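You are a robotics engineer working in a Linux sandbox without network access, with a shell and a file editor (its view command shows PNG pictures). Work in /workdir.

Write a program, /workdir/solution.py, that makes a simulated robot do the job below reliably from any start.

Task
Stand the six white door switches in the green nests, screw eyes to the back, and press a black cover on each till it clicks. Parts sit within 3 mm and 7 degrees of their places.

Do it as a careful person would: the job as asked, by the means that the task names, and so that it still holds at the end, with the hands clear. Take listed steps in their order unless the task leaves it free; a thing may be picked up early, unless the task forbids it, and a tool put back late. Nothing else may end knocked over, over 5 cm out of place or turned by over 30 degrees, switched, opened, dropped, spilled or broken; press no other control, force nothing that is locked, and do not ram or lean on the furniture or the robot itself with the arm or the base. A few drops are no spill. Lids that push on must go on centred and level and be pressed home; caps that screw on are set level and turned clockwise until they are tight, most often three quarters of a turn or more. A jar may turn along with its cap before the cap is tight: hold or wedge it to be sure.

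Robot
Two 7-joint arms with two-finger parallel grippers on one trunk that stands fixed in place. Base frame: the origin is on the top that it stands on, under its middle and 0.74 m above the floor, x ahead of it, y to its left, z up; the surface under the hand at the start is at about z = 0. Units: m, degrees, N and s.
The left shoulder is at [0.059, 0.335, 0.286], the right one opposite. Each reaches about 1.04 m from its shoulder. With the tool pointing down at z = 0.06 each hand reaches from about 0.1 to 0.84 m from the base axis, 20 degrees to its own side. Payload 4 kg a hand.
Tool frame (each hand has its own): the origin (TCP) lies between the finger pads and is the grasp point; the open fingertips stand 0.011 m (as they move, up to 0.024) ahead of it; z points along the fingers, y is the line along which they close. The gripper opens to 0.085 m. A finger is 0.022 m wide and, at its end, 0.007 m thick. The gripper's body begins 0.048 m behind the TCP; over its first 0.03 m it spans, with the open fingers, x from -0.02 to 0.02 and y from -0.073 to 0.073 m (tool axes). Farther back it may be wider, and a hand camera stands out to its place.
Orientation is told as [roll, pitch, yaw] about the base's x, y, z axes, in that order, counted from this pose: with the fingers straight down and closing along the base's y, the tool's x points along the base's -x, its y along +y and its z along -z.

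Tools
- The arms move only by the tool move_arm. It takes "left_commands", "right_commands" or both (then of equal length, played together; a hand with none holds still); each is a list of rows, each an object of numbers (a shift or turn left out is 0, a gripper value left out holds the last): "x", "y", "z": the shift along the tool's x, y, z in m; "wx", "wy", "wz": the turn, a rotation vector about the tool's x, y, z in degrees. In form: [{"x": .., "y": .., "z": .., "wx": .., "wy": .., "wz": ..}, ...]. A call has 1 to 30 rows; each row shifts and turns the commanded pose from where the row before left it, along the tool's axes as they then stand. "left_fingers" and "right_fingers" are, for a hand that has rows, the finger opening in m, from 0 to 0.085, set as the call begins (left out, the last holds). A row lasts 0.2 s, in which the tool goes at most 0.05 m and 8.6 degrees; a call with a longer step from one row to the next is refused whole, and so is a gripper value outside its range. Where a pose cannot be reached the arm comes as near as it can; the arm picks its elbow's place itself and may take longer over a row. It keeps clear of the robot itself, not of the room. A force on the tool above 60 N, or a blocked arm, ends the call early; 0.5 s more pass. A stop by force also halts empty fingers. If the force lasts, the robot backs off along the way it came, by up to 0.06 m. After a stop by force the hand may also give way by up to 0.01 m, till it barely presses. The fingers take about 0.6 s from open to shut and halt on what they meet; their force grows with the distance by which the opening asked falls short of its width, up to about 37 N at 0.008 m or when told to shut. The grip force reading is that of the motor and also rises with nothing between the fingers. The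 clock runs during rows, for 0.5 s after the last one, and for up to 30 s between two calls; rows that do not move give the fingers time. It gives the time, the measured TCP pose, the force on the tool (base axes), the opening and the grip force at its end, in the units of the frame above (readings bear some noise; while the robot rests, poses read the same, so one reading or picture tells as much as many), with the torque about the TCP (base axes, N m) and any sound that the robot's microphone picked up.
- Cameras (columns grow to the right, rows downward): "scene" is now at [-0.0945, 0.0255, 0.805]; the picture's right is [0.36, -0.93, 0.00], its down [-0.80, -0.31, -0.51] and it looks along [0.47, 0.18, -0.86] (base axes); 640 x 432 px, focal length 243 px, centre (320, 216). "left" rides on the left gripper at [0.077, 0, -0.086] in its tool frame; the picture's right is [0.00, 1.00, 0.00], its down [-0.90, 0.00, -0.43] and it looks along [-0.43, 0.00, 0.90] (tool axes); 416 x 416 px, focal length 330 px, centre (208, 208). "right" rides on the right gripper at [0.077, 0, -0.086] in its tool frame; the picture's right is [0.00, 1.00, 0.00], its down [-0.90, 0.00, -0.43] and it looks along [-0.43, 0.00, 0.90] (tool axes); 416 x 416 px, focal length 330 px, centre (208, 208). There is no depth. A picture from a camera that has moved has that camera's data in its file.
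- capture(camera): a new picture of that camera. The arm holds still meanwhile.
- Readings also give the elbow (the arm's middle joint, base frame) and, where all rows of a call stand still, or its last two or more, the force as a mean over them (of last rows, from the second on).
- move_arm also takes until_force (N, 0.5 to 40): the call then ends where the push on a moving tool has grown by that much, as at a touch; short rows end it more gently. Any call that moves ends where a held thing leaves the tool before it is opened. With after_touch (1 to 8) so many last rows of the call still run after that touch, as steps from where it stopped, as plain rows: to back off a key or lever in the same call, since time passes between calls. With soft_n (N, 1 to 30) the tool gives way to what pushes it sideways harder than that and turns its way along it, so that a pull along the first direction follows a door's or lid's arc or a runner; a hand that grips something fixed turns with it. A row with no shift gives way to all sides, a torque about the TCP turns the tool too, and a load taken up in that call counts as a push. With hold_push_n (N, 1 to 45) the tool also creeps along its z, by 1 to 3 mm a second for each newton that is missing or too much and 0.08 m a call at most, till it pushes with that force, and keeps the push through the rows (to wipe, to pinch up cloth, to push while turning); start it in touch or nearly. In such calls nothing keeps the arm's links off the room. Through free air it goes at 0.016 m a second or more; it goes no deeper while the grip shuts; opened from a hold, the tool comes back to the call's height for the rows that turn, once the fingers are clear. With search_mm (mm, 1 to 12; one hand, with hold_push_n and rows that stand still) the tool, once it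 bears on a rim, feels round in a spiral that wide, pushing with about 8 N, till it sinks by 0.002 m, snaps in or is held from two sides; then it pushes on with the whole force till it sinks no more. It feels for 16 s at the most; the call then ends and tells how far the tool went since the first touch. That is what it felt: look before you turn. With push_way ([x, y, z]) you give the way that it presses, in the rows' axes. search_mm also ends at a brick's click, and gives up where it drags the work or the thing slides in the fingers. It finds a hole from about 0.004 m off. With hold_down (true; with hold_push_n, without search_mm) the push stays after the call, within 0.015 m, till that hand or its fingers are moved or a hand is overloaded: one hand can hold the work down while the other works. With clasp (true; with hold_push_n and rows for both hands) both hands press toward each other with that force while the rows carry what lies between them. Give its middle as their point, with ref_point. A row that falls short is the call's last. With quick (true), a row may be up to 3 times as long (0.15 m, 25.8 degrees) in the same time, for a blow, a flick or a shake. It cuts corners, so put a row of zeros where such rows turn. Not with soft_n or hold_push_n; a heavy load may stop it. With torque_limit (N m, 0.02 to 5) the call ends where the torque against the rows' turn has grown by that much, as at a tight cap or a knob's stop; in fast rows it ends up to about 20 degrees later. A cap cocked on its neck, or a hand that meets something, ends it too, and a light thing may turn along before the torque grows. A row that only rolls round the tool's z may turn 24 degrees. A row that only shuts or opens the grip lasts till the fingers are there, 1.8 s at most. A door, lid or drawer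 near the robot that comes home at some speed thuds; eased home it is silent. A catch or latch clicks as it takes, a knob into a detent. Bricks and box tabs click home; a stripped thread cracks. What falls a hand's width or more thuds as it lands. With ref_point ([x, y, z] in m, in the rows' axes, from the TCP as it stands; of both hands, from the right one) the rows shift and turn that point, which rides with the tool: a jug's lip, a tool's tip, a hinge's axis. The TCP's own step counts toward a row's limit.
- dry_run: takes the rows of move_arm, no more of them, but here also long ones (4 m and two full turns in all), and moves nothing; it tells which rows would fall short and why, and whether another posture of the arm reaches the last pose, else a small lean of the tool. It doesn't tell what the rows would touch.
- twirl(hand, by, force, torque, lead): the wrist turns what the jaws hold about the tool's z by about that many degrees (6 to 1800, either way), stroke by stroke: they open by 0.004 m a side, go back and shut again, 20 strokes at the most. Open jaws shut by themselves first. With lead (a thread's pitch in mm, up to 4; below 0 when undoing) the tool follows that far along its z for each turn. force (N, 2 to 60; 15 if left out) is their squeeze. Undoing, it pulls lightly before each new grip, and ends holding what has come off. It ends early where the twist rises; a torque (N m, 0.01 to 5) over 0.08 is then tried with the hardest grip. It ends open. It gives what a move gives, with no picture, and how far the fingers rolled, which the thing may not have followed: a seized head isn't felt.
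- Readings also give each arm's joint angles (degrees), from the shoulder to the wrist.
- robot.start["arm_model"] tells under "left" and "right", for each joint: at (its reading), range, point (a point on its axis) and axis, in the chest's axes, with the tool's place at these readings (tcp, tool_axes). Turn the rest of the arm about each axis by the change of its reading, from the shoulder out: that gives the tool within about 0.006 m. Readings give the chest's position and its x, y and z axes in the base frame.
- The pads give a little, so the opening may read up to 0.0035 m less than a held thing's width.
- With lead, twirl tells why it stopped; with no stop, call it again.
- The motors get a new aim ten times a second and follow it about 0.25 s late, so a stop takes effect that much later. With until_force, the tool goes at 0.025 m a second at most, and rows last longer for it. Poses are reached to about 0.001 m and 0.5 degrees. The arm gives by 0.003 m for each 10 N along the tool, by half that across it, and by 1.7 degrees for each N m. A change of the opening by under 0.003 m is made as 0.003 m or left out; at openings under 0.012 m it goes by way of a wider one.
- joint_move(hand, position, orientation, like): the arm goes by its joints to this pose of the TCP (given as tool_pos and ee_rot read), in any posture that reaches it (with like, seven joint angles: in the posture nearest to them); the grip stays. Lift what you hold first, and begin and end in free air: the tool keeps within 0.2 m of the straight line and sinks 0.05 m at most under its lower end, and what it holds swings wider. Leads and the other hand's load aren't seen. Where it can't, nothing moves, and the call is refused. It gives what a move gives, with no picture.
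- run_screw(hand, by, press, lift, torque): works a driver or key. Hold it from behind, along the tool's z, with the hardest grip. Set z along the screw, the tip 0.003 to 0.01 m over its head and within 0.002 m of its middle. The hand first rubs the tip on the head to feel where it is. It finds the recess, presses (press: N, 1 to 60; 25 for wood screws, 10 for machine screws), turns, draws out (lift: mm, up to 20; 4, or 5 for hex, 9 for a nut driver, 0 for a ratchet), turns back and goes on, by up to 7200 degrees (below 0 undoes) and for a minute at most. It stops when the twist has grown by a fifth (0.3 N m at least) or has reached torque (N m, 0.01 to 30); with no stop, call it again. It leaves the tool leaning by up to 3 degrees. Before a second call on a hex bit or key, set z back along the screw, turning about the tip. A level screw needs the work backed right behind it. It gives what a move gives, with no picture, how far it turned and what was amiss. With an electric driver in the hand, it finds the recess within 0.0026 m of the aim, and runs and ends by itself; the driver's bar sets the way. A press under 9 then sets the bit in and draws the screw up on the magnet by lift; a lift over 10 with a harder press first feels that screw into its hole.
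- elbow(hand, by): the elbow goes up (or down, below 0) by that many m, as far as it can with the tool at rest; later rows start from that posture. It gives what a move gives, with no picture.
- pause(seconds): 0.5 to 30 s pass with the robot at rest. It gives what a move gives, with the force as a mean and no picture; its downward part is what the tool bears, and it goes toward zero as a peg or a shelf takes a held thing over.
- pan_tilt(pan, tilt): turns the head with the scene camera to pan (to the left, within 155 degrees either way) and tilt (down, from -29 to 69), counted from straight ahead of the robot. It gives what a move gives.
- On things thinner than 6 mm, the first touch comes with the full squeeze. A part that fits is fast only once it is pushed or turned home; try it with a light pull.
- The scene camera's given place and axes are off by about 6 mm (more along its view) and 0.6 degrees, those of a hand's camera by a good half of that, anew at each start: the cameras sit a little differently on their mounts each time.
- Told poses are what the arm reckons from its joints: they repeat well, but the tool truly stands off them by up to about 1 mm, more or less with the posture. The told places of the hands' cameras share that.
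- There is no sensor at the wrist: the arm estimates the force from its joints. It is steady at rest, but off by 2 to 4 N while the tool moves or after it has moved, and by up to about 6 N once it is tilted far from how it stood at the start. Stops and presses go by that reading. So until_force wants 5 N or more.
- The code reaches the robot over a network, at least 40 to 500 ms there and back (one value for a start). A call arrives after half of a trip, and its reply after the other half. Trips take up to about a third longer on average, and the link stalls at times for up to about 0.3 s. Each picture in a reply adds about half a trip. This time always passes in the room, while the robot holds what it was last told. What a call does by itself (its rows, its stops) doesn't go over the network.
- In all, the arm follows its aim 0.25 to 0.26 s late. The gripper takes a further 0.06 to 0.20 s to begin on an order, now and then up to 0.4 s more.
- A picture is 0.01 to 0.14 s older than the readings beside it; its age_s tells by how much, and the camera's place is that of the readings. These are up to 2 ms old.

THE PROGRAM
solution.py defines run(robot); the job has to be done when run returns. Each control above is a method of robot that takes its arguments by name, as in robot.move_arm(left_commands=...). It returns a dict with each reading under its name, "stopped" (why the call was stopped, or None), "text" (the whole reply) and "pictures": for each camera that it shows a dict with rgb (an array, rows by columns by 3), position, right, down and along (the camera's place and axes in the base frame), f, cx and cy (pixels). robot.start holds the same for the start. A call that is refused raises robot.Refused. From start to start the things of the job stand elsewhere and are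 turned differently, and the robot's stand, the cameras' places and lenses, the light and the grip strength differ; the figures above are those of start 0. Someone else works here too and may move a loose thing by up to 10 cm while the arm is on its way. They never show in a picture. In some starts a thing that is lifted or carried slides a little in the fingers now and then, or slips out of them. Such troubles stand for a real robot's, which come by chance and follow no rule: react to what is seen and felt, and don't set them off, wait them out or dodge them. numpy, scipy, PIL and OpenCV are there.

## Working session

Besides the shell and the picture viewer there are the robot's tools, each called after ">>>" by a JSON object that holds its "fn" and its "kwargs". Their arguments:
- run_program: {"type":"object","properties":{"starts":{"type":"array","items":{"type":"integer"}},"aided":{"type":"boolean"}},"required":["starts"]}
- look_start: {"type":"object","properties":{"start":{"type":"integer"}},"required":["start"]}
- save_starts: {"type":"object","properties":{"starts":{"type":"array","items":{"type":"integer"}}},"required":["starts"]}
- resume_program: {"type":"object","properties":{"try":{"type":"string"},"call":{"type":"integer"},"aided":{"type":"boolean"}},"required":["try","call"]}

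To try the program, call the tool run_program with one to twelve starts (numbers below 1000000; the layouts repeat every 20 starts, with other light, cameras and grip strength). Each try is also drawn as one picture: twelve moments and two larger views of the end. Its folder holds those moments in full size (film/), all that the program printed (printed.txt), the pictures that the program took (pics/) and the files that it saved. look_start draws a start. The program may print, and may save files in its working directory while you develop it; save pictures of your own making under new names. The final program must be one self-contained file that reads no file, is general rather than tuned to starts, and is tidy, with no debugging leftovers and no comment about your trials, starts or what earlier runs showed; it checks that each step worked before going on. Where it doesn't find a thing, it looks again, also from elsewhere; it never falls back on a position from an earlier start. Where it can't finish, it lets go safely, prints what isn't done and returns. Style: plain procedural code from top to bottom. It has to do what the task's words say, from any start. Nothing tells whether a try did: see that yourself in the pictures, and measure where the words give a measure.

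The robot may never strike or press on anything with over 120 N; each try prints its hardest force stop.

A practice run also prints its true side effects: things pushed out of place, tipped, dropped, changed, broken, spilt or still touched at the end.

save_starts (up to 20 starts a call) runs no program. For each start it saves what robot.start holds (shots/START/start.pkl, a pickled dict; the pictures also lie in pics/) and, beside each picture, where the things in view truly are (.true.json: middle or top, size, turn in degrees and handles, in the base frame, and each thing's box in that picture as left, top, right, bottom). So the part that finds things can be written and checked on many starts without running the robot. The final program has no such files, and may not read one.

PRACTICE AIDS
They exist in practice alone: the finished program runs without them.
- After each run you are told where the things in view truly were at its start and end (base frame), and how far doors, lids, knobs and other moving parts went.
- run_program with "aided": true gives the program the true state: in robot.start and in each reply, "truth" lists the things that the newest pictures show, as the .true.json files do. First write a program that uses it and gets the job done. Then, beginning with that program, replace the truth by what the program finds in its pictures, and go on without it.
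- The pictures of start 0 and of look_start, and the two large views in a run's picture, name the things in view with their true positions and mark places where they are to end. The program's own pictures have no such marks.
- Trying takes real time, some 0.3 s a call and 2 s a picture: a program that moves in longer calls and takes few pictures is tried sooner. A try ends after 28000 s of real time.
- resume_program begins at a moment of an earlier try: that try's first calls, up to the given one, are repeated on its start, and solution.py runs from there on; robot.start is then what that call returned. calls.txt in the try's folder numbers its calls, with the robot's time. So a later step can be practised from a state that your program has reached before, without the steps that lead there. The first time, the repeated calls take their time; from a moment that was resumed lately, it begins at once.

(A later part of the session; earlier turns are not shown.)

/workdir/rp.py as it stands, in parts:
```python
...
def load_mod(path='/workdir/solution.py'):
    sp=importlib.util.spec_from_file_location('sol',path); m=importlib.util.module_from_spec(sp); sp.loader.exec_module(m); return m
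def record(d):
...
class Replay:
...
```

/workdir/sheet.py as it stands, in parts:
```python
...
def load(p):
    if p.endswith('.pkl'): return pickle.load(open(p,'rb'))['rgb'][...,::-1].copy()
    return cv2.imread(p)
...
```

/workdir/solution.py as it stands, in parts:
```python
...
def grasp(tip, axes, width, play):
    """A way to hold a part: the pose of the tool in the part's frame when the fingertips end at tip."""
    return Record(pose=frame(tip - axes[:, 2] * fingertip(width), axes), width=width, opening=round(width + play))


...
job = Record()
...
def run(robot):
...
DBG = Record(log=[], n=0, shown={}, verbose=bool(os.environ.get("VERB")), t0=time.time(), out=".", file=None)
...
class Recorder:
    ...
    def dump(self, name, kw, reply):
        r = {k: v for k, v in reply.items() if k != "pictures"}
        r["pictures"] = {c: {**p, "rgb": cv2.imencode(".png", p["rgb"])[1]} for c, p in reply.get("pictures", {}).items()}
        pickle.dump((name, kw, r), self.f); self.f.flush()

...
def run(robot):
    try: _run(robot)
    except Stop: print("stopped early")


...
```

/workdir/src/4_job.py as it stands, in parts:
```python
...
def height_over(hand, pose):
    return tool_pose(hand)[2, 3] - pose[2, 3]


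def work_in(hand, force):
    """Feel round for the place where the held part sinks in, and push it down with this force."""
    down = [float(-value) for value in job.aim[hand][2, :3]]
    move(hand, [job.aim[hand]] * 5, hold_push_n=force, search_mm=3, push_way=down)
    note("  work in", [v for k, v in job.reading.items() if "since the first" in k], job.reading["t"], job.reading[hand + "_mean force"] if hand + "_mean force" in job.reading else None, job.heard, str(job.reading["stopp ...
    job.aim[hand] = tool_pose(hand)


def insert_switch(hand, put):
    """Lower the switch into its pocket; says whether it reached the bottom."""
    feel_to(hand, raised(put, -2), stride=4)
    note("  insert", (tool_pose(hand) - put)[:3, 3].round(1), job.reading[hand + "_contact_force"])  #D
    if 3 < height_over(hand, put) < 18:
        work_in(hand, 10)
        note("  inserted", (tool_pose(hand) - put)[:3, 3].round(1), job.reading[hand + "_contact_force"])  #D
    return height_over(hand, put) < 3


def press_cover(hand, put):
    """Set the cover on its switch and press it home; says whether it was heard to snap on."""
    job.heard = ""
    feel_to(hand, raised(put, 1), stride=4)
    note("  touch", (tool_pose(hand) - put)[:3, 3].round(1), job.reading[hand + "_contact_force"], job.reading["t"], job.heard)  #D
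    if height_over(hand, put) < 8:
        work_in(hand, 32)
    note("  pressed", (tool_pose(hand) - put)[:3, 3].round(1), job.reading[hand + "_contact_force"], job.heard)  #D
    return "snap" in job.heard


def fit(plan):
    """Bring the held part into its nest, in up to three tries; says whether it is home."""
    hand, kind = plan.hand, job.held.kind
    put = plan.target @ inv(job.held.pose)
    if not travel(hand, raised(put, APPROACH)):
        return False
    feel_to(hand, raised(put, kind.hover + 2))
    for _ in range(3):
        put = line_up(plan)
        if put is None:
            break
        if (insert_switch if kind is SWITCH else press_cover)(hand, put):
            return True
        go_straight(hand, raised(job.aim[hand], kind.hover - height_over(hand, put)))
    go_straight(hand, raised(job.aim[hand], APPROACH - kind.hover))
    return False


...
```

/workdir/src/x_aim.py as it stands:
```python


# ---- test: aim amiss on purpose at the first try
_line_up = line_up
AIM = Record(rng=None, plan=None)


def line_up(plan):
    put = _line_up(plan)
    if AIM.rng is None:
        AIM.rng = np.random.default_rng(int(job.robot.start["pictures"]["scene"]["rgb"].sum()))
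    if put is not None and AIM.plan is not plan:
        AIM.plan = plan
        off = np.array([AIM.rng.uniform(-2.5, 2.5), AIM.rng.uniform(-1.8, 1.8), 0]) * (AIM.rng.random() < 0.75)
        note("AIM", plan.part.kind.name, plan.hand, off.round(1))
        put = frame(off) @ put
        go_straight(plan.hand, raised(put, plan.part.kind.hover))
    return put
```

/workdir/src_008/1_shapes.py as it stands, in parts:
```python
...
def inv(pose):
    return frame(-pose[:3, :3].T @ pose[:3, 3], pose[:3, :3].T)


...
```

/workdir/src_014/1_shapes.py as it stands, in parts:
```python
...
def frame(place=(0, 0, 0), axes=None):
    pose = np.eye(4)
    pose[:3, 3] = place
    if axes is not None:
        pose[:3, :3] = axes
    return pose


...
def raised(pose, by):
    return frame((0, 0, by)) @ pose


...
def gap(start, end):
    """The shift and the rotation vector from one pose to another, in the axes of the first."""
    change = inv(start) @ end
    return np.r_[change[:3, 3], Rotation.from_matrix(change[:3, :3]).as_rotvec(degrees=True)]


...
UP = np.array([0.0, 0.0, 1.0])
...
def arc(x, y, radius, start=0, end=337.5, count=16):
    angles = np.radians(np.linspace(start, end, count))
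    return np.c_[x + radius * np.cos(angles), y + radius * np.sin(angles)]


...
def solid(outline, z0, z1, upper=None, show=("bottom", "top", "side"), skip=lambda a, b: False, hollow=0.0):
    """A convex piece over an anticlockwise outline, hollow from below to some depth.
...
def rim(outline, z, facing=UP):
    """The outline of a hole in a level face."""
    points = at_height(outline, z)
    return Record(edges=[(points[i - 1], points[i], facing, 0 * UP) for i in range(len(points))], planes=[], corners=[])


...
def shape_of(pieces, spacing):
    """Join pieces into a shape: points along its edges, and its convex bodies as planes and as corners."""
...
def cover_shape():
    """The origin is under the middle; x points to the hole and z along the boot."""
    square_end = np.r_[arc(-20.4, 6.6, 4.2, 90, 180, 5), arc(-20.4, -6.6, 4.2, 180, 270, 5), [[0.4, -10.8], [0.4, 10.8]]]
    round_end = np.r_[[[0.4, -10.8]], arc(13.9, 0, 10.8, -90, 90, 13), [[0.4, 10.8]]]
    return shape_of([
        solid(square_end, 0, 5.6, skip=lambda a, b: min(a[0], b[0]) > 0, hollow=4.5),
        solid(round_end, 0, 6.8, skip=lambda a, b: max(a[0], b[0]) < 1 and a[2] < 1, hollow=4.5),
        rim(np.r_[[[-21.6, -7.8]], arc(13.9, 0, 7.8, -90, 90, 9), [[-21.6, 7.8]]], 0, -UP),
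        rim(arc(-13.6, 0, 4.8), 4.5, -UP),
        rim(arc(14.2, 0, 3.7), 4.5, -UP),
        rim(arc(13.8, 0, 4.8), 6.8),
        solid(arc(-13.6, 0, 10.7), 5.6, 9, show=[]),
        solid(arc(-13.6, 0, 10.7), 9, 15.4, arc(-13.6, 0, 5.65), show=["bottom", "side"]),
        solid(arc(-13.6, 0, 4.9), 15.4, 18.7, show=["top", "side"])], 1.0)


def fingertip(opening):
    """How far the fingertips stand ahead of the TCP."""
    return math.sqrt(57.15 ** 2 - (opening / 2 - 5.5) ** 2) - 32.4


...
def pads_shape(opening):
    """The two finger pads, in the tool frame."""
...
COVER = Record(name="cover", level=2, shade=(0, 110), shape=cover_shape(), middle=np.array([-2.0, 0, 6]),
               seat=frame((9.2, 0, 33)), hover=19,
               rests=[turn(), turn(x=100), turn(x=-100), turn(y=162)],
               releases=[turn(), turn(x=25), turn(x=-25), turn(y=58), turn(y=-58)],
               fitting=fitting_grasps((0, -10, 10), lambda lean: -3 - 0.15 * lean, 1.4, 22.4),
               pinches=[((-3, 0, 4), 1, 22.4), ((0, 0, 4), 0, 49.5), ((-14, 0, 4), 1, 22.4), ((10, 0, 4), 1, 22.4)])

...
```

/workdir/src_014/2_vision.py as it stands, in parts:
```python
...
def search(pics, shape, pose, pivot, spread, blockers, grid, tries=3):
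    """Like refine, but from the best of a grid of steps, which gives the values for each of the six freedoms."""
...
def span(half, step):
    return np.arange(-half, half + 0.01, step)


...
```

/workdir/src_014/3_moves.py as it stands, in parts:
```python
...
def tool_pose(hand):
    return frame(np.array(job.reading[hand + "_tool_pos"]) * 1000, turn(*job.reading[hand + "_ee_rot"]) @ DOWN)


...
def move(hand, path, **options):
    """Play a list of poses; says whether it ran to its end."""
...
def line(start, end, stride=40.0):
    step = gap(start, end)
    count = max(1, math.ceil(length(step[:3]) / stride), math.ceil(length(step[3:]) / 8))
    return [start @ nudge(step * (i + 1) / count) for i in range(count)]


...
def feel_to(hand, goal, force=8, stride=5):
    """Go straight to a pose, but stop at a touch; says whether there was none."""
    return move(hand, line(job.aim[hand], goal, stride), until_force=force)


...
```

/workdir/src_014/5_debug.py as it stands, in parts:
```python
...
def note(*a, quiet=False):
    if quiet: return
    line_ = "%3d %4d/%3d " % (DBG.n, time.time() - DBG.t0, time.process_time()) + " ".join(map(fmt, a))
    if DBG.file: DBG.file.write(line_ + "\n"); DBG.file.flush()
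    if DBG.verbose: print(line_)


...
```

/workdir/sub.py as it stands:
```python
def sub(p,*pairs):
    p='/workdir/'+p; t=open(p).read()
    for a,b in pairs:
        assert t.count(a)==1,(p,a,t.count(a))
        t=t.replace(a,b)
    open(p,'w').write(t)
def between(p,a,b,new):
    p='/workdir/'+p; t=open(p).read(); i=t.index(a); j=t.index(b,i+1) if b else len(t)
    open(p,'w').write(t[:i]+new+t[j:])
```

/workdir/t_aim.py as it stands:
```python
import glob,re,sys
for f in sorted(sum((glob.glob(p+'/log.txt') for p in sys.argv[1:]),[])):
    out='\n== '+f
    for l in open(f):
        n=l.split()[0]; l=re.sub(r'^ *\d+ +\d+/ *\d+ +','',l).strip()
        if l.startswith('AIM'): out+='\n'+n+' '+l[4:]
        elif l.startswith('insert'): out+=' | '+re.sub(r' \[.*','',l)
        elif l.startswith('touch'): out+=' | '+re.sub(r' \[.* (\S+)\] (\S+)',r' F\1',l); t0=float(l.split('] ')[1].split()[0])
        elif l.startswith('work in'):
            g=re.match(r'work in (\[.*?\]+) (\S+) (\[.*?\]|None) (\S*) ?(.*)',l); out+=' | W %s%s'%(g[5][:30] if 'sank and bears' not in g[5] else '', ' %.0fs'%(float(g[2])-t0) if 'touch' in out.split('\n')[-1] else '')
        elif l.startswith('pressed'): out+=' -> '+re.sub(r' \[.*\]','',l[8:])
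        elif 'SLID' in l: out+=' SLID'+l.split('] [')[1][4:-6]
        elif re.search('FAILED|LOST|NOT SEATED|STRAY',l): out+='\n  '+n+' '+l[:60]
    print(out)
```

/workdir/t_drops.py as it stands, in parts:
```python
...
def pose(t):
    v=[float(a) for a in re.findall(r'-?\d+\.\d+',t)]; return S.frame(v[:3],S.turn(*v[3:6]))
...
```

```bash
cd /workdir && python3 - <<'E'
from sub import *
sub('t_aim.py',(r"g=re.match(r'work in (\[.*?\]+) (\S+)",r"g=re.match(r'work in (\[.*?\]*) (\d+\.\d+) ".replace(' ',' ')[:-1]))
E
python3 t_aim.py 'runs/016_start146' | cut -c1-430; grep "work in" runs/016*/log.txt | grep -v "sank and bears" | cut -c1-250;  awk '$1>=274 && $1<=300' runs/016_start144/log.txt | grep -vE " see |unknown|level" | sed -E 's/^ *([0-9]+) +[0-9]+\/ *[0-9]+/\1/' | cut -c1-260
```

```text
runs/016_start142/log.txt:301  608/ 61   work in [[-0.0006 -0.0019 0.0]] 443.7 [-0.66 -0.68 7.98] click 
runs/016_start144/log.txt:171  347/ 45   work in [[0.0001 -0.0006 -0.0018]] 255.3 [-1.72 0.45 8.82] click 
runs/016_start146/log.txt:333  834/ 60   work in [[0.0006 -0.0001 0.0]] 636.5 [0.26 -0.38 9.13]  
runs/016_start146/log.txt:343  906/ 63   work in [[-0.001 -0.0007 -0.0001]] 668.1 [0.49 -0.29 8.39]  
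runs/016_start146/log.txt:350  959/ 64   work in [[0.0014 0.001 0.0]] 694.6 [0.3 -0.8 9.5]  
277 PLAN cover left nest None part <116.5 422.9 0.0|0.0 0.0 103.7> tool <113.4 435.5 28.2|180.0 -30.0 -76.3> to <197.9 230.4 2.0|0.0 0.0 0.0> 22.4 37 lean 30 30
283   grip 22.4 27.8 err (-0.5 -0 0.2)
286     move left 17 {} <210.9 230.4 75.2|-180.0 -30.0 -180.0> err (-0.8 -0.2 0.3) 0.1 F [-0.9 -0.2 0.1] w 0.0 stopped in row 17 (left hand): the held thing left the tool; the commanded pose is now the measured one 
286 DELIVERY FAILED
286 LOST False <210.1 230.2 75.5|-179.9 -29.9 179.9>
292   refit fixture 0.78 <316.2 230.2 0.8|-0.2 0.1 -0.0>
298     move left 3 {} <351.1 574.3 340.0|180.0 0.0 40.0> err (2.1 0.3 -0.2) 0.1 F [-1.1 -1.8 -1.9] w 85.1 None 
300 PLAN cover right nest 5 part <199.8 229.7 0.0|0.0 0.0 -1.0> tool <196.8 229.7 25.9|180.0 0.0 179.0> to <288.5 176.4 34.1|-0.2 0.1 -0.0> 22.4 37 lean 0 0Traceback (most recent call last):
  File "/workdir/t_aim.py", line 10, in <module>
    g=re.match(r'work in (\[.*?\]*) (\d+\.\d+) (\[.*?\]|None) (\S*) ?(.*)',l); out+=' | W %s%s'%(g[5][:30] if 'sank and bears' not in g[5] else '', ' %.0fs'%(float(g[2])-t0) if 'touch' in out.split('\n')[-1] else '')
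                                                                                                                                      ~^^^
TypeError: 'NoneType' object is not subscriptable
```

```bash
cd /workdir && awk '$1>=160' runs/016_start146/log.txt | grep -E "AIM|touch|work in|pressed|in hand|in nest|FAIL" | sed -E 's/^ *([0-9]+) +[0-9]+\/ *[0-9]+/\1/' | cut -c1-130; python3 - <<'E'
from rp import *
rec=record('runs/016_start146')
for i in (333,343): print({k:v for k,v in rec[i][2].items() if 'right' in k and 'joint' not in k or k=='stopped'}); print(rec[i][2]['text'][-700:])
E
```

```text
170   in hand [0.65 (0 -0 -0.6 -0 -0.5 0.1)] [0.72 (0.7 -0 -1.7 0 -0.9 0.1)] 
172 AIM cover left (-2.3 -1.1 0)
174   touch (-0.3 0.3 3.5) [-0.5 2.7 6.2] 314.8 click
175   work in [[0.0021 0.0013 -0.0035]] 320.7 [1.64 1.86 9.82] clicksnap and): it sank and bears again, or is held from two sides;
175   pressed (1.9 1.7 0.1) [-1.7 2.2 3.2] clicksnap
178   in nest cover 0 0.76 (-1.26 -0.03 1.1 -0.36 0.19 -0.28)
193   in hand [0.64 (-0.4 0.1 -0.8 -0 -0.4 0.2)] [0.72 (0.4 -0 -2.2 -0 0.3 -0)] 
195 AIM cover left (-2.2 0.7 0)
197   touch (0.5 -0.2 4.3) [-0.3 1.3 4.1] 368.6 click
198   work in [[0.0009 -0.0009 -0.0034]] 374.1 [0.1 2.31 9.19] clicksnap and): it sank and bears again, or is held from two sides;
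198   pressed (1.5 -1 -0.1) [-2.4 2.2 4.1] clicksnap
201   in nest cover 1 0.76 (-1.23 -0.53 1.05 -0.1 0.12 0.16)
218   in hand [0.68 (0.8 0 0.4 -0 -0.3 -0.1)] [0.73 (0.9 0 0.8 -0.1 -1.8 -0.1)] 
220 AIM cover right (0.9 0.7 0)
222   touch (-0.1 0.6 6) [0.7 -0.2 3.6] 421.1 click
223   work in [[-0.002 -0.0003 -0.0036]] 426.3 [0.72 -1.66 9.81] clicksnap hand): it sank and bears again, or is held from two sid
223   pressed (-1.9 0.4 1.3) [0.4 -0.2 2.9] clicksnap
226   in nest cover 2 0.76 (-0.28 0.52 0.7 0.28 -0.18 -0.03)
237 DELIVERY FAILED
259   in hand [0.66 (-0.1 0 -0.5 0 -0.5 0)] [0.75 (0.5 0 -1.7 0 -1.1 0.1)] 
261 AIM cover right (-0.9 0.9 0)
263   touch (0.4 0.4 3.6) [0.8 -0.3 6.7] 492.8 click
264   work in [[0.0004 -0.0019 -0.0034]] 497.2 [-0.68 -1.65 10.92] clicksnap hand): it sank and bears again, or is held from two s
264   pressed (0.9 -1.2 0.1) [-0.5 0.4 3.3] clicksnap
267   in nest cover 3 0.73 (-0.63 -0.33 1.45 -0.23 -0.41 0.24)
280   in hand [0.57 (0.1 -0.1 -0.4 -0 -0.4 -0.2)] [0.73 (1.4 0 -2.6 0 0.7 -0.1)] SLID
283   in hand [0.72 (0 0 -0 0 -0 -0)] [0.72 (-0 0 0 -0 -0.1 -0)] 
285 AIM cover right (-2.3 -0.4 0)
287   touch (0.6 1 3.1) [-0.6 -0.2 5.5] 538.2 
288   work in [[0.0011 -0.0023 -0.001]] 549.5 [1.03 0.19 9.33] snap hand): it sank and bears again, or is held from two sides; the
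288   pressed (1.7 -1.3 2) [0.0 -0.4 3.7] snap
291   in nest cover 4 0.79 (0.2 -0.21 1.21 0.07 -0.6 -0.96)
328   in hand [0.63 (-0.1 0 -0.4 -0 -0.2 -0)] [0.73 (0.8 0 -2.1 0.1 0.8 -0.1)] 
330 AIM cover right (-1.3 -0.1 0)
332   touch (0.2 0.1 1.1) [0.8 2.0 3.1] 618.9 
333   work in [[0.0006 -0.0001 0.0]] 636.5 [0.26 -0.38 9.13]  
333   pressed (0.8 0.3 0.4) [2.6 -0.2 8.8] 
336   in hand [0.63 (-0.2 0.1 -0.5 -0 -0.2 0.2)] [0.72 (0.5 0.1 -1.7 -0 -0.7 -0.1)] 
339   in hand [0.63 (-0.1 0 -0.4 0 -0.2 0)] [0.72 (0.5 0.1 -1.7 -0 -0.8 -0.1)] 
342   touch (0.3 1 2.8) [0.3 0.4 5.0] 650.6 
343   work in [[-0.001 -0.0007 -0.0001]] 668.1 [0.49 -0.29 8.39]  
343   pressed (-1.2 -0 0.9) [2.6 -0.4 8.2] 
346   in hand [0.63 (-0.2 0 -0.4 0 -0.2 0.1)] [0.72 (0.5 0 -1.7 0 -0.6 -0.1)] 
349   touch (-0.4 0.1 1.1) [0.1 0.2 3.4] 677.0 
350   work in [[0.0014 0.001 0.0]] 694.6 [0.3 -0.8 9.5]  
350   pressed (1.2 1.6 0.9) [-4.2 -2.3 8.5] 
353 DELIVERY FAILED
378   in hand [0.61 (-0 0 -0.3 -0.1 -0.3 0.1)] [0.71 (0.7 0 -1.7 -0.1 -1 -0.1)] SLID
381   in hand [0.72 (0 0 -0 -0 -0 -0.1)] [0.72 (0.1 0 -0.2 -0 0 -0.1)] 
383 AIM cover right (2.4 -1 0)
385   touch (-0.2 0.5 6.7) [0.4 0.5 5.0] 752.4 click
386   work in [[-0.0007 -0.0015 -0.0031]] 760.8 [-1.19 0.24 11.16] clicksnap hand): it sank and bears again, or is held from two s
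386   pressed (-0.8 -1.1 2.8) [0.3 0.6 3.0] clicksnap
389   in nest cover 5 0.78 (0.15 0.68 1.35 0.06 -0.6 0.14)
{'stopped': None, 'right_tool_pos': [0.2848, 0.1254, 0.0587], 'right_ee_rot': [0.7, 0.4, -2.2], 'right_contact_force': [2.6, -0.2, 8.8], 'right_mean force': [0.26, -0.38, 9.13], 'right_ft_torque': [0.01, 0.15, -0.04], 'right_grip_width': 0.0224, 'right_grasp_force': 41.0, 'right_elbow': [0.3213, -0.1319, 0.5499], 'the right tool went since the first touch': [0.0006, -0.0001, 0.0]}
t_joint angles: [-65.0, 11.4, -30.3, 89.2, 5.6, 80.7, -5.7]
left_elbow: [0.0878, 0.405, 0.699]
right_tool_pos: [0.2848, 0.1254, 0.0587]
right_ee_rot: [0.7, 0.4, -2.2]
right_contact_force: [2.6, -0.2, 8.8]
right_mean force: [0.26, -0.38, 9.13]
right_ft_torque: [0.01, 0.15, -0.04]
right_grip_width: 0.0224
right_grasp_force: 41.0
right_joint angles: [38.4, 51.6, -43.3, 91.8, 41.3, 53.2, 81.6]
right_elbow: [0.3213, -0.1319, 0.5499]
right joints allow a turn about the tool's z of: [340.0, -110.0]
the right tool went since the first touch: [0.0006, -0.0001, 0.0]
chest position: [0.0001, 0.0, 0.2858]
chest axes: [[1.0, 0.0, 0.0001], [0.0, 1.0, 0.0], [-0.0001, 0.0, 1.0]]
head pan, tilt: [34.2, 64.2]
{'stopped': None, 'right_tool_pos': [0.2843, 0.1251, 0.059], 'right_ee_rot': [0.0, 0.0, 0.4], 'right_contact_force': [2.6, -0.4, 8.2], 'right_mean force': [0.49, -0.29, 8.39], 'right_ft_torque': [0.04, 0.04, -0.11], 'right_grip_width': 0.0224, 'right_grasp_force': 40.6, 'right_elbow': [0.319, -0.1291, 0.5499], 'the right tool went since the first touch': [-0.001, -0.0007, -0.0001]}
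_joint angles: [-65.0, 11.4, -30.3, 89.2, 5.6, 80.7, -5.7]
left_elbow: [0.0878, 0.405, 0.699]
right_tool_pos: [0.2843, 0.1251, 0.059]
right_ee_rot: [0.0, 0.0, 0.4]
right_contact_force: [2.6, -0.4, 8.2]
right_mean force: [0.49, -0.29, 8.39]
right_ft_torque: [0.04, 0.04, -0.11]
right_grip_width: 0.0224
right_grasp_force: 40.6
right_joint angles: [39.0, 51.7, -43.1, 91.4, 41.6, 53.9, 83.7]
right_elbow: [0.319, -0.1291, 0.5499]
right joints allow a turn about the tool's z of: [340.0, -110.0]
the right tool went since the first touch: [-0.001, -0.0007, -0.0001]
chest position: [0.0001, 0.0, 0.2858]
chest axes: [[1.0, 0.0, 0.0001], [0.0, 1.0, 0.0], [-0.0001, 0.0, 1.0]]
head pan, tilt: [34.2, 64.2]
```

```bash
cd /workdir && export OMP_NUM_THREADS=1 && cat > t_ih_dump.py <<'E'
from rp import *
import glob
from multiprocessing import Pool
def one(d):
    S=load_mod(d+'/solution.py'); R=Replay(record(d)); R.mod=S; S.DBG.out='/tmp/rp'; S.show=lambda *a:None
    out=[]; f=S.find_in_hand; last=[None]
    def hook(pic):
        p=S.job.held
        if p is not last[0]: out.append(dict(d=d,n=S.DBG.n,pic=dict(vars(pic)),kind=p.kind.name,pose=p.pose.copy(),width=p.grasp.width))
        last[0]=p
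        return f(pic)
    S.find_in_hand=hook
    try: S.run(R)
    except (End,Exception) as e: print(d,'ended',e)
    for o in out:
        o['pic']['edges']=o['pic']['edges'].astype(np.float16); o['pic']['rgb']=o['pic']['rgb'].astype(np.float16)
    pickle.dump(out,open('/tmp/ih_%s.pkl'%d[5:],'wb')); return len(out)
if __name__=='__main__':
    ds=sorted(sum((glob.glob(a) for a in sys.argv[1:]),[]))
    print(Pool(2).map(one,ds,1))
E
timeout 570 python3 t_ih_dump.py 'runs/016*' 'runs/014_start4[234678]' 'runs/009_start1[6-9]' 'runs/009_start2[1789]' 2>&1 | grep -v "Every nest"; df -h /tmp | tail -1
```

```text
6 of 6 switches stand in their nests, and 6 of 6 covers are pressed on.
6 of 6 switches stand in their nests, and 6 of 6 covers are pressed on.
6 of 6 switches stand in their nests, and 6 of 6 covers are pressed on.
6 of 6 switches stand in their nests, and 6 of 6 covers are pressed on.
runs/014_start42 ended math domain error
6 of 6 switches stand in their nests, and 6 of 6 covers are pressed on.
6 of 6 switches stand in their nests, and 6 of 6 covers are pressed on.
6 of 6 switches stand in their nests, and 6 of 6 covers are pressed on.
6 of 6 switches stand in their nests, and 4 of 6 covers are pressed on.
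[12, 12, 12, 12, 12, 12, 35, 12, 12, 12, 12, 12, 12, 12, 12, 12, 13]
/dev/vda        252G  5.8G   76G   8% /
```

```bash
cd /workdir && export OMP_NUM_THREADS=1 && cat > t_ih.py <<'E'
from rp import *
import glob,copy
from multiprocessing import Pool
S=load_mod(); S.show=lambda *a:None
def scaled(sh,sx,sy,sz):
    k=np.array([sx,sy,sz]); o=copy.copy(sh); o.points=sh.points*k; o.corners=[c*k for c in sh.corners]; o.hull=sh.hull*k
    o.planes=[np.c_[p[:,:3]/k,p[:,3]] for p in sh.planes]; return o
VAR=[(1,1,1),(1.01,1.01,1),(1,1.015,1),(1.005,1.02,1),(1.01,1.02,1.02),(1.015,1.015,1.015)]
def one(f):
    out=[]
    for o in pickle.load(open(f,'rb')):
        if o['kind']!='cover' or o['width']>30: continue
        pic=S.Record(**o['pic']); pic.edges=pic.edges.astype(np.float32); pic.rgb=pic.rgb.astype(np.float32)
        pivot=pic.tool@S.frame((0,0,S.fingertip(o['width'])-4)); bl=[(S.pads_shape(round(pic.opening,1)),pic.tool)]; row=[]
        for v in VAR:
            sh=scaled(S.COVER.shape,*v); r=[]
            for mm,dg in ((0.4,0.5),(3,5)):
                p,s=S.search([pic],sh,pic.tool@o['pose'],pivot,(mm,0.3,mm,0.5,dg,0.5),lambda _:bl,(S.span(1,0.5),[0],S.span(1,0.5),[0],[0],[0]),tries=2)
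                r+=[s,*S.gap(pivot,p@S.inv(pic.tool@o['pose'])@pivot)[[0,2,4]]]
            row.append(r)
        out.append((o['d'],o['pose'][0,0]>0,row))
    return out
if __name__=='__main__':
    R=sum(Pool(2).map(one,sorted(glob.glob('/tmp/ih_*.pkl')),1),[]); pickle.dump(R,open('/tmp/ihr.pkl','wb'))
    np.set_printoptions(precision=2,suppress=True,linewidth=170)
    for eye in (False,True):
        A=np.array([r[2] for r in R if r[1]==eye]); print('eye' if eye else 'boot',len(A))
        for i,v in enumerate(VAR): print(v,np.median(A[:,i],0),'sd',A[:,i].std(0)[[1,2,5,6]],'slid',(A[:,i,4]-A[:,i,0]>0.1).sum())
E
timeout 570 python3 t_ih.py
```

```text
boot 112
(1, 1, 1) [ 0.64 -0.02 -0.34 -0.29  0.7   0.63 -1.52 -0.17] sd [0.29 0.26 0.38 0.7 ] slid 9
(1.01, 1.01, 1) [ 0.69 -0.2  -0.26 -0.05  0.7  -0.05 -0.6  -0.12] sd [0.3  0.25 0.37 0.68] slid 1
(1, 1.015, 1) [ 0.66 -0.06 -0.25 -0.3   0.69  0.13 -0.73 -0.64] sd [0.3  0.24 0.38 0.64] slid 3
(1.005, 1.02, 1) [ 0.67 -0.17 -0.19 -0.16  0.69 -0.22 -0.31 -0.59] sd [0.31 0.23 0.38 0.63] slid 1
(1.01, 1.02, 1.02) [ 0.69 -0.24 -0.13 -0.13  0.69 -0.48  0.16 -0.72] sd [0.32 0.22 0.37 0.6 ] slid 0
(1.015, 1.015, 1.015) [ 0.69 -0.28 -0.16 -0.05  0.7  -0.46  0.02 -0.27] sd [0.31 0.23 0.38 0.63] slid 0
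eye 14
(1, 1, 1) [ 0.67 -0.22 -0.27 -0.02  0.68  0.07 -0.53  0.33] sd [0.21 0.19 0.32 0.43] slid 0
(1.01, 1.01, 1) [ 0.67 -0.42 -0.04  0.14  0.69 -0.61  0.31  0.28] sd [0.22 0.19 0.37 0.48] slid 0
(1, 1.015, 1) [ 0.65 -0.3  -0.12 -0.    0.67 -0.62  0.36 -0.62] sd [0.17 0.19 0.46 0.64] slid 0
(1.005, 1.02, 1) [ 0.64 -0.35 -0.05  0.08  0.66 -0.91  0.84 -0.78] sd [0.2  0.19 0.46 0.67] slid 0
(1.01, 1.02, 1.02) [ 0.63 -0.37  0.08  0.24  0.67 -1.18  1.32 -0.26] sd [0.22 0.16 0.35 0.48] slid 0
(1.015, 1.015, 1.015) [ 0.65 -0.45  0.02  0.23  0.68 -0.97  0.98  0.39] sd [0.22 0.2  0.31 0.43] slid 0
```

```bash
cd /workdir && python3 - <<'E'
from sub import *
between('src/1_shapes.py','    square_end = np.r_[','def fingertip(opening):','''    square_end = np.r_[arc(-20.6, 6.7, 4.2, 90, 180, 5), arc(-20.6, -6.7, 4.2, 180, 270, 5), [[0.4, -10.9], [0.4, 10.9]]]
    round_end = np.r_[[[0.4, -10.9]], arc(14.05, 0, 10.9, -90, 90, 13), [[0.4, 10.9]]]
    return shape_of([
        solid(square_end, 0, 5.6, skip=lambda a, b: min(a[0], b[0]) > 0, hollow=4.5),
        solid(round_end, 0, 6.8, skip=lambda a, b: max(a[0], b[0]) < 1 and a[2] < 1, hollow=4.5),
        rim(np.r_[[[-21.8, -7.9]], arc(14.05, 0, 7.9, -90, 90, 9), [[-21.8, 7.9]]], 0, -UP),
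        rim(arc(-13.75, 0, 4.85), 4.5, -UP),
        rim(arc(14.35, 0, 3.75), 4.5, -UP),
        rim(arc(13.95, 0, 4.85), 6.8),
        solid(arc(-13.75, 0, 10.8), 5.6, 9, show=[]),
        solid(arc(-13.75, 0, 10.8), 9, 15.4, arc(-13.75, 0, 5.7), show=["bottom", "side"]),
        solid(arc(-13.75, 0, 4.95), 15.4, 18.7, show=["top", "side"])], 1.0)


''')
sub('src/1_shapes.py',("((0, 0, 4), 0, 49.5)","((0, 0, 4), 0, 50)"))
between('src/4_job.py','def work_in(hand, force):','def fit(plan):','''def work_in(hand, force):
    """Feel round for the place where the held part sinks in, and there push it down with this force."""
    down = [float(-value) for value in job.aim[hand][2, :3]]
    move(hand, [job.aim[hand]] * 5, hold_push_n=force, search_mm=3, push_way=down)
    note("  work in", job.reading["t"], str(job.reading["stopped"])[28:60].replace(" ", "_"), job.heard)  #D
    job.aim[hand] = tool_pose(hand)


def insert_switch(hand, put):
    """Lower the switch into its pocket; says whether it reached the bottom."""
    feel_to(hand, raised(put, -2), stride=4)
    note("  insert", (tool_pose(hand) - put)[:3, 3].round(1), job.reading[hand + "_contact_force"])  #D
    if 3 < height_over(hand, put) < 18:
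        work_in(hand, 10)
        note("  inserted", (tool_pose(hand) - put)[:3, 3].round(1), job.reading[hand + "_contact_force"])  #D
    return height_over(hand, put) < 3


def press_cover(hand, put):
    """Set the cover on its switch, work it in if it stands high, and press ever harder; says whether it snapped on."""
    job.heard = ""
    feel_to(hand, raised(put, 1), stride=4)
    note("  touch", (tool_pose(hand) - put)[:3, 3].round(1), job.reading[hand + "_contact_force"], job.reading["t"], job.heard)  #D
    if 2.2 < height_over(hand, put) < 9:
        work_in(hand, 30)
    start = job.aim[hand]
    for depth in range(5, 30, 3):
        if "snap" in job.heard or height_over(hand, put) > 4 or job.reading[hand + "_contact_force"][2] > 34:
            break
        move(hand, line(job.aim[hand], raised(start, -depth), 1.5))
        note("  press", depth, (tool_pose(hand) - put)[:3, 3].round(1), job.reading[hand + "_contact_force"], job.heard)  #D
    note("  pressed", (tool_pose(hand) - put)[:3, 3].round(1), job.reading[hand + "_contact_force"], job.heard)  #D
    move(hand, line(job.aim[hand], raised(start, height_over(hand, start)), 5))
    return "snap" in job.heard


''')
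between('t_aim.py',"        elif l.startswith('work in'):","        elif l.startswith('pressed')","""        elif l.startswith('work in'): out+=' W%s%s'%('' if 'sank' in l else ':'+l.split()[3],' %.0fs'%(float(l.split()[2])-t0) if 'touch' in out.split('\\n')[-1] else '')
        elif l.startswith('press '): out+=' p%.0f'%float(l.split(']')[0].split()[-1])
""")
E
python3 build.py x_aim.py; awk '$1>=228 && $1<=240' runs/016_start146/log.txt | grep -vE " see |unknown|level" | sed -E 's/^ *([0-9]+) +[0-9]+\/ *[0-9]+/\1/' | cut -c1-230; for a in 47:176:184 48:255:264; do IFS=: read s a b <<< $a; awk -v a=$a -v b=$b '$1>=a && $1<=b' runs/014_start$s/log.txt | grep -vE "unknown|level" | sed -E 's/^ *([0-9]+) +[0-9]+\/ *[0-9]+/\1/' | cut -c1-200; done
```

```text
1537 lines
234   grip 22.4 40.6 err (0.2 -0.1 0.1)
237     move right 30 {} <284.9 234.0 103.9|180.0 0.1 179.9> err (-113.1 7.9 -27.2) 167.0 F [-0.2 1.1 1.9] w 0.0 stopped in row 6 (right hand): the held thing left the tool; the commanded pose is now the measured one 
237 DELIVERY FAILED
237 LOST False <171.8 241.9 76.7|179.9 -0.1 12.9>
179   see cover 0.81 [0.65 [0.72 0.98 0.0] -0.2] <280.5 204.3 0.0|0.0 0.0 104.7>
182   grip 0.0 30.0 err (0.5 -0.4 -0.5)
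183 GRASP FAILED
255 PLAN cover left nest None part <149.4 492.0 0.0|0.0 0.0 37.5> tool <144.4 488.2 28.2|180.0 -15.0 -142.5> to <199.0 139.8 2.0|0.0 0.0 0.0> 22.4 37 lean 15 15
257     move left 27 {} <144.4 488.2 73.2|180.0 -15.0 -142.5> err (-1.6 -0.8 0.6) 0.2 F [1.8 -2.7 2.3] w 37.6 None 
259   see cover 0.77 [0.72 [0.71 0.99 0.0] 0.4] <149.5 492.1 0.0|0.0 0.0 37.8>
259   see cover 0.74 [0.73 [0.7 1.0 0.0] 0.6] <128.6 404.8 0.0|0.0 0.0 14.7>
262   grip 0.0 28.9 err (0 0.6 0)
263 GRASP FAILED
```

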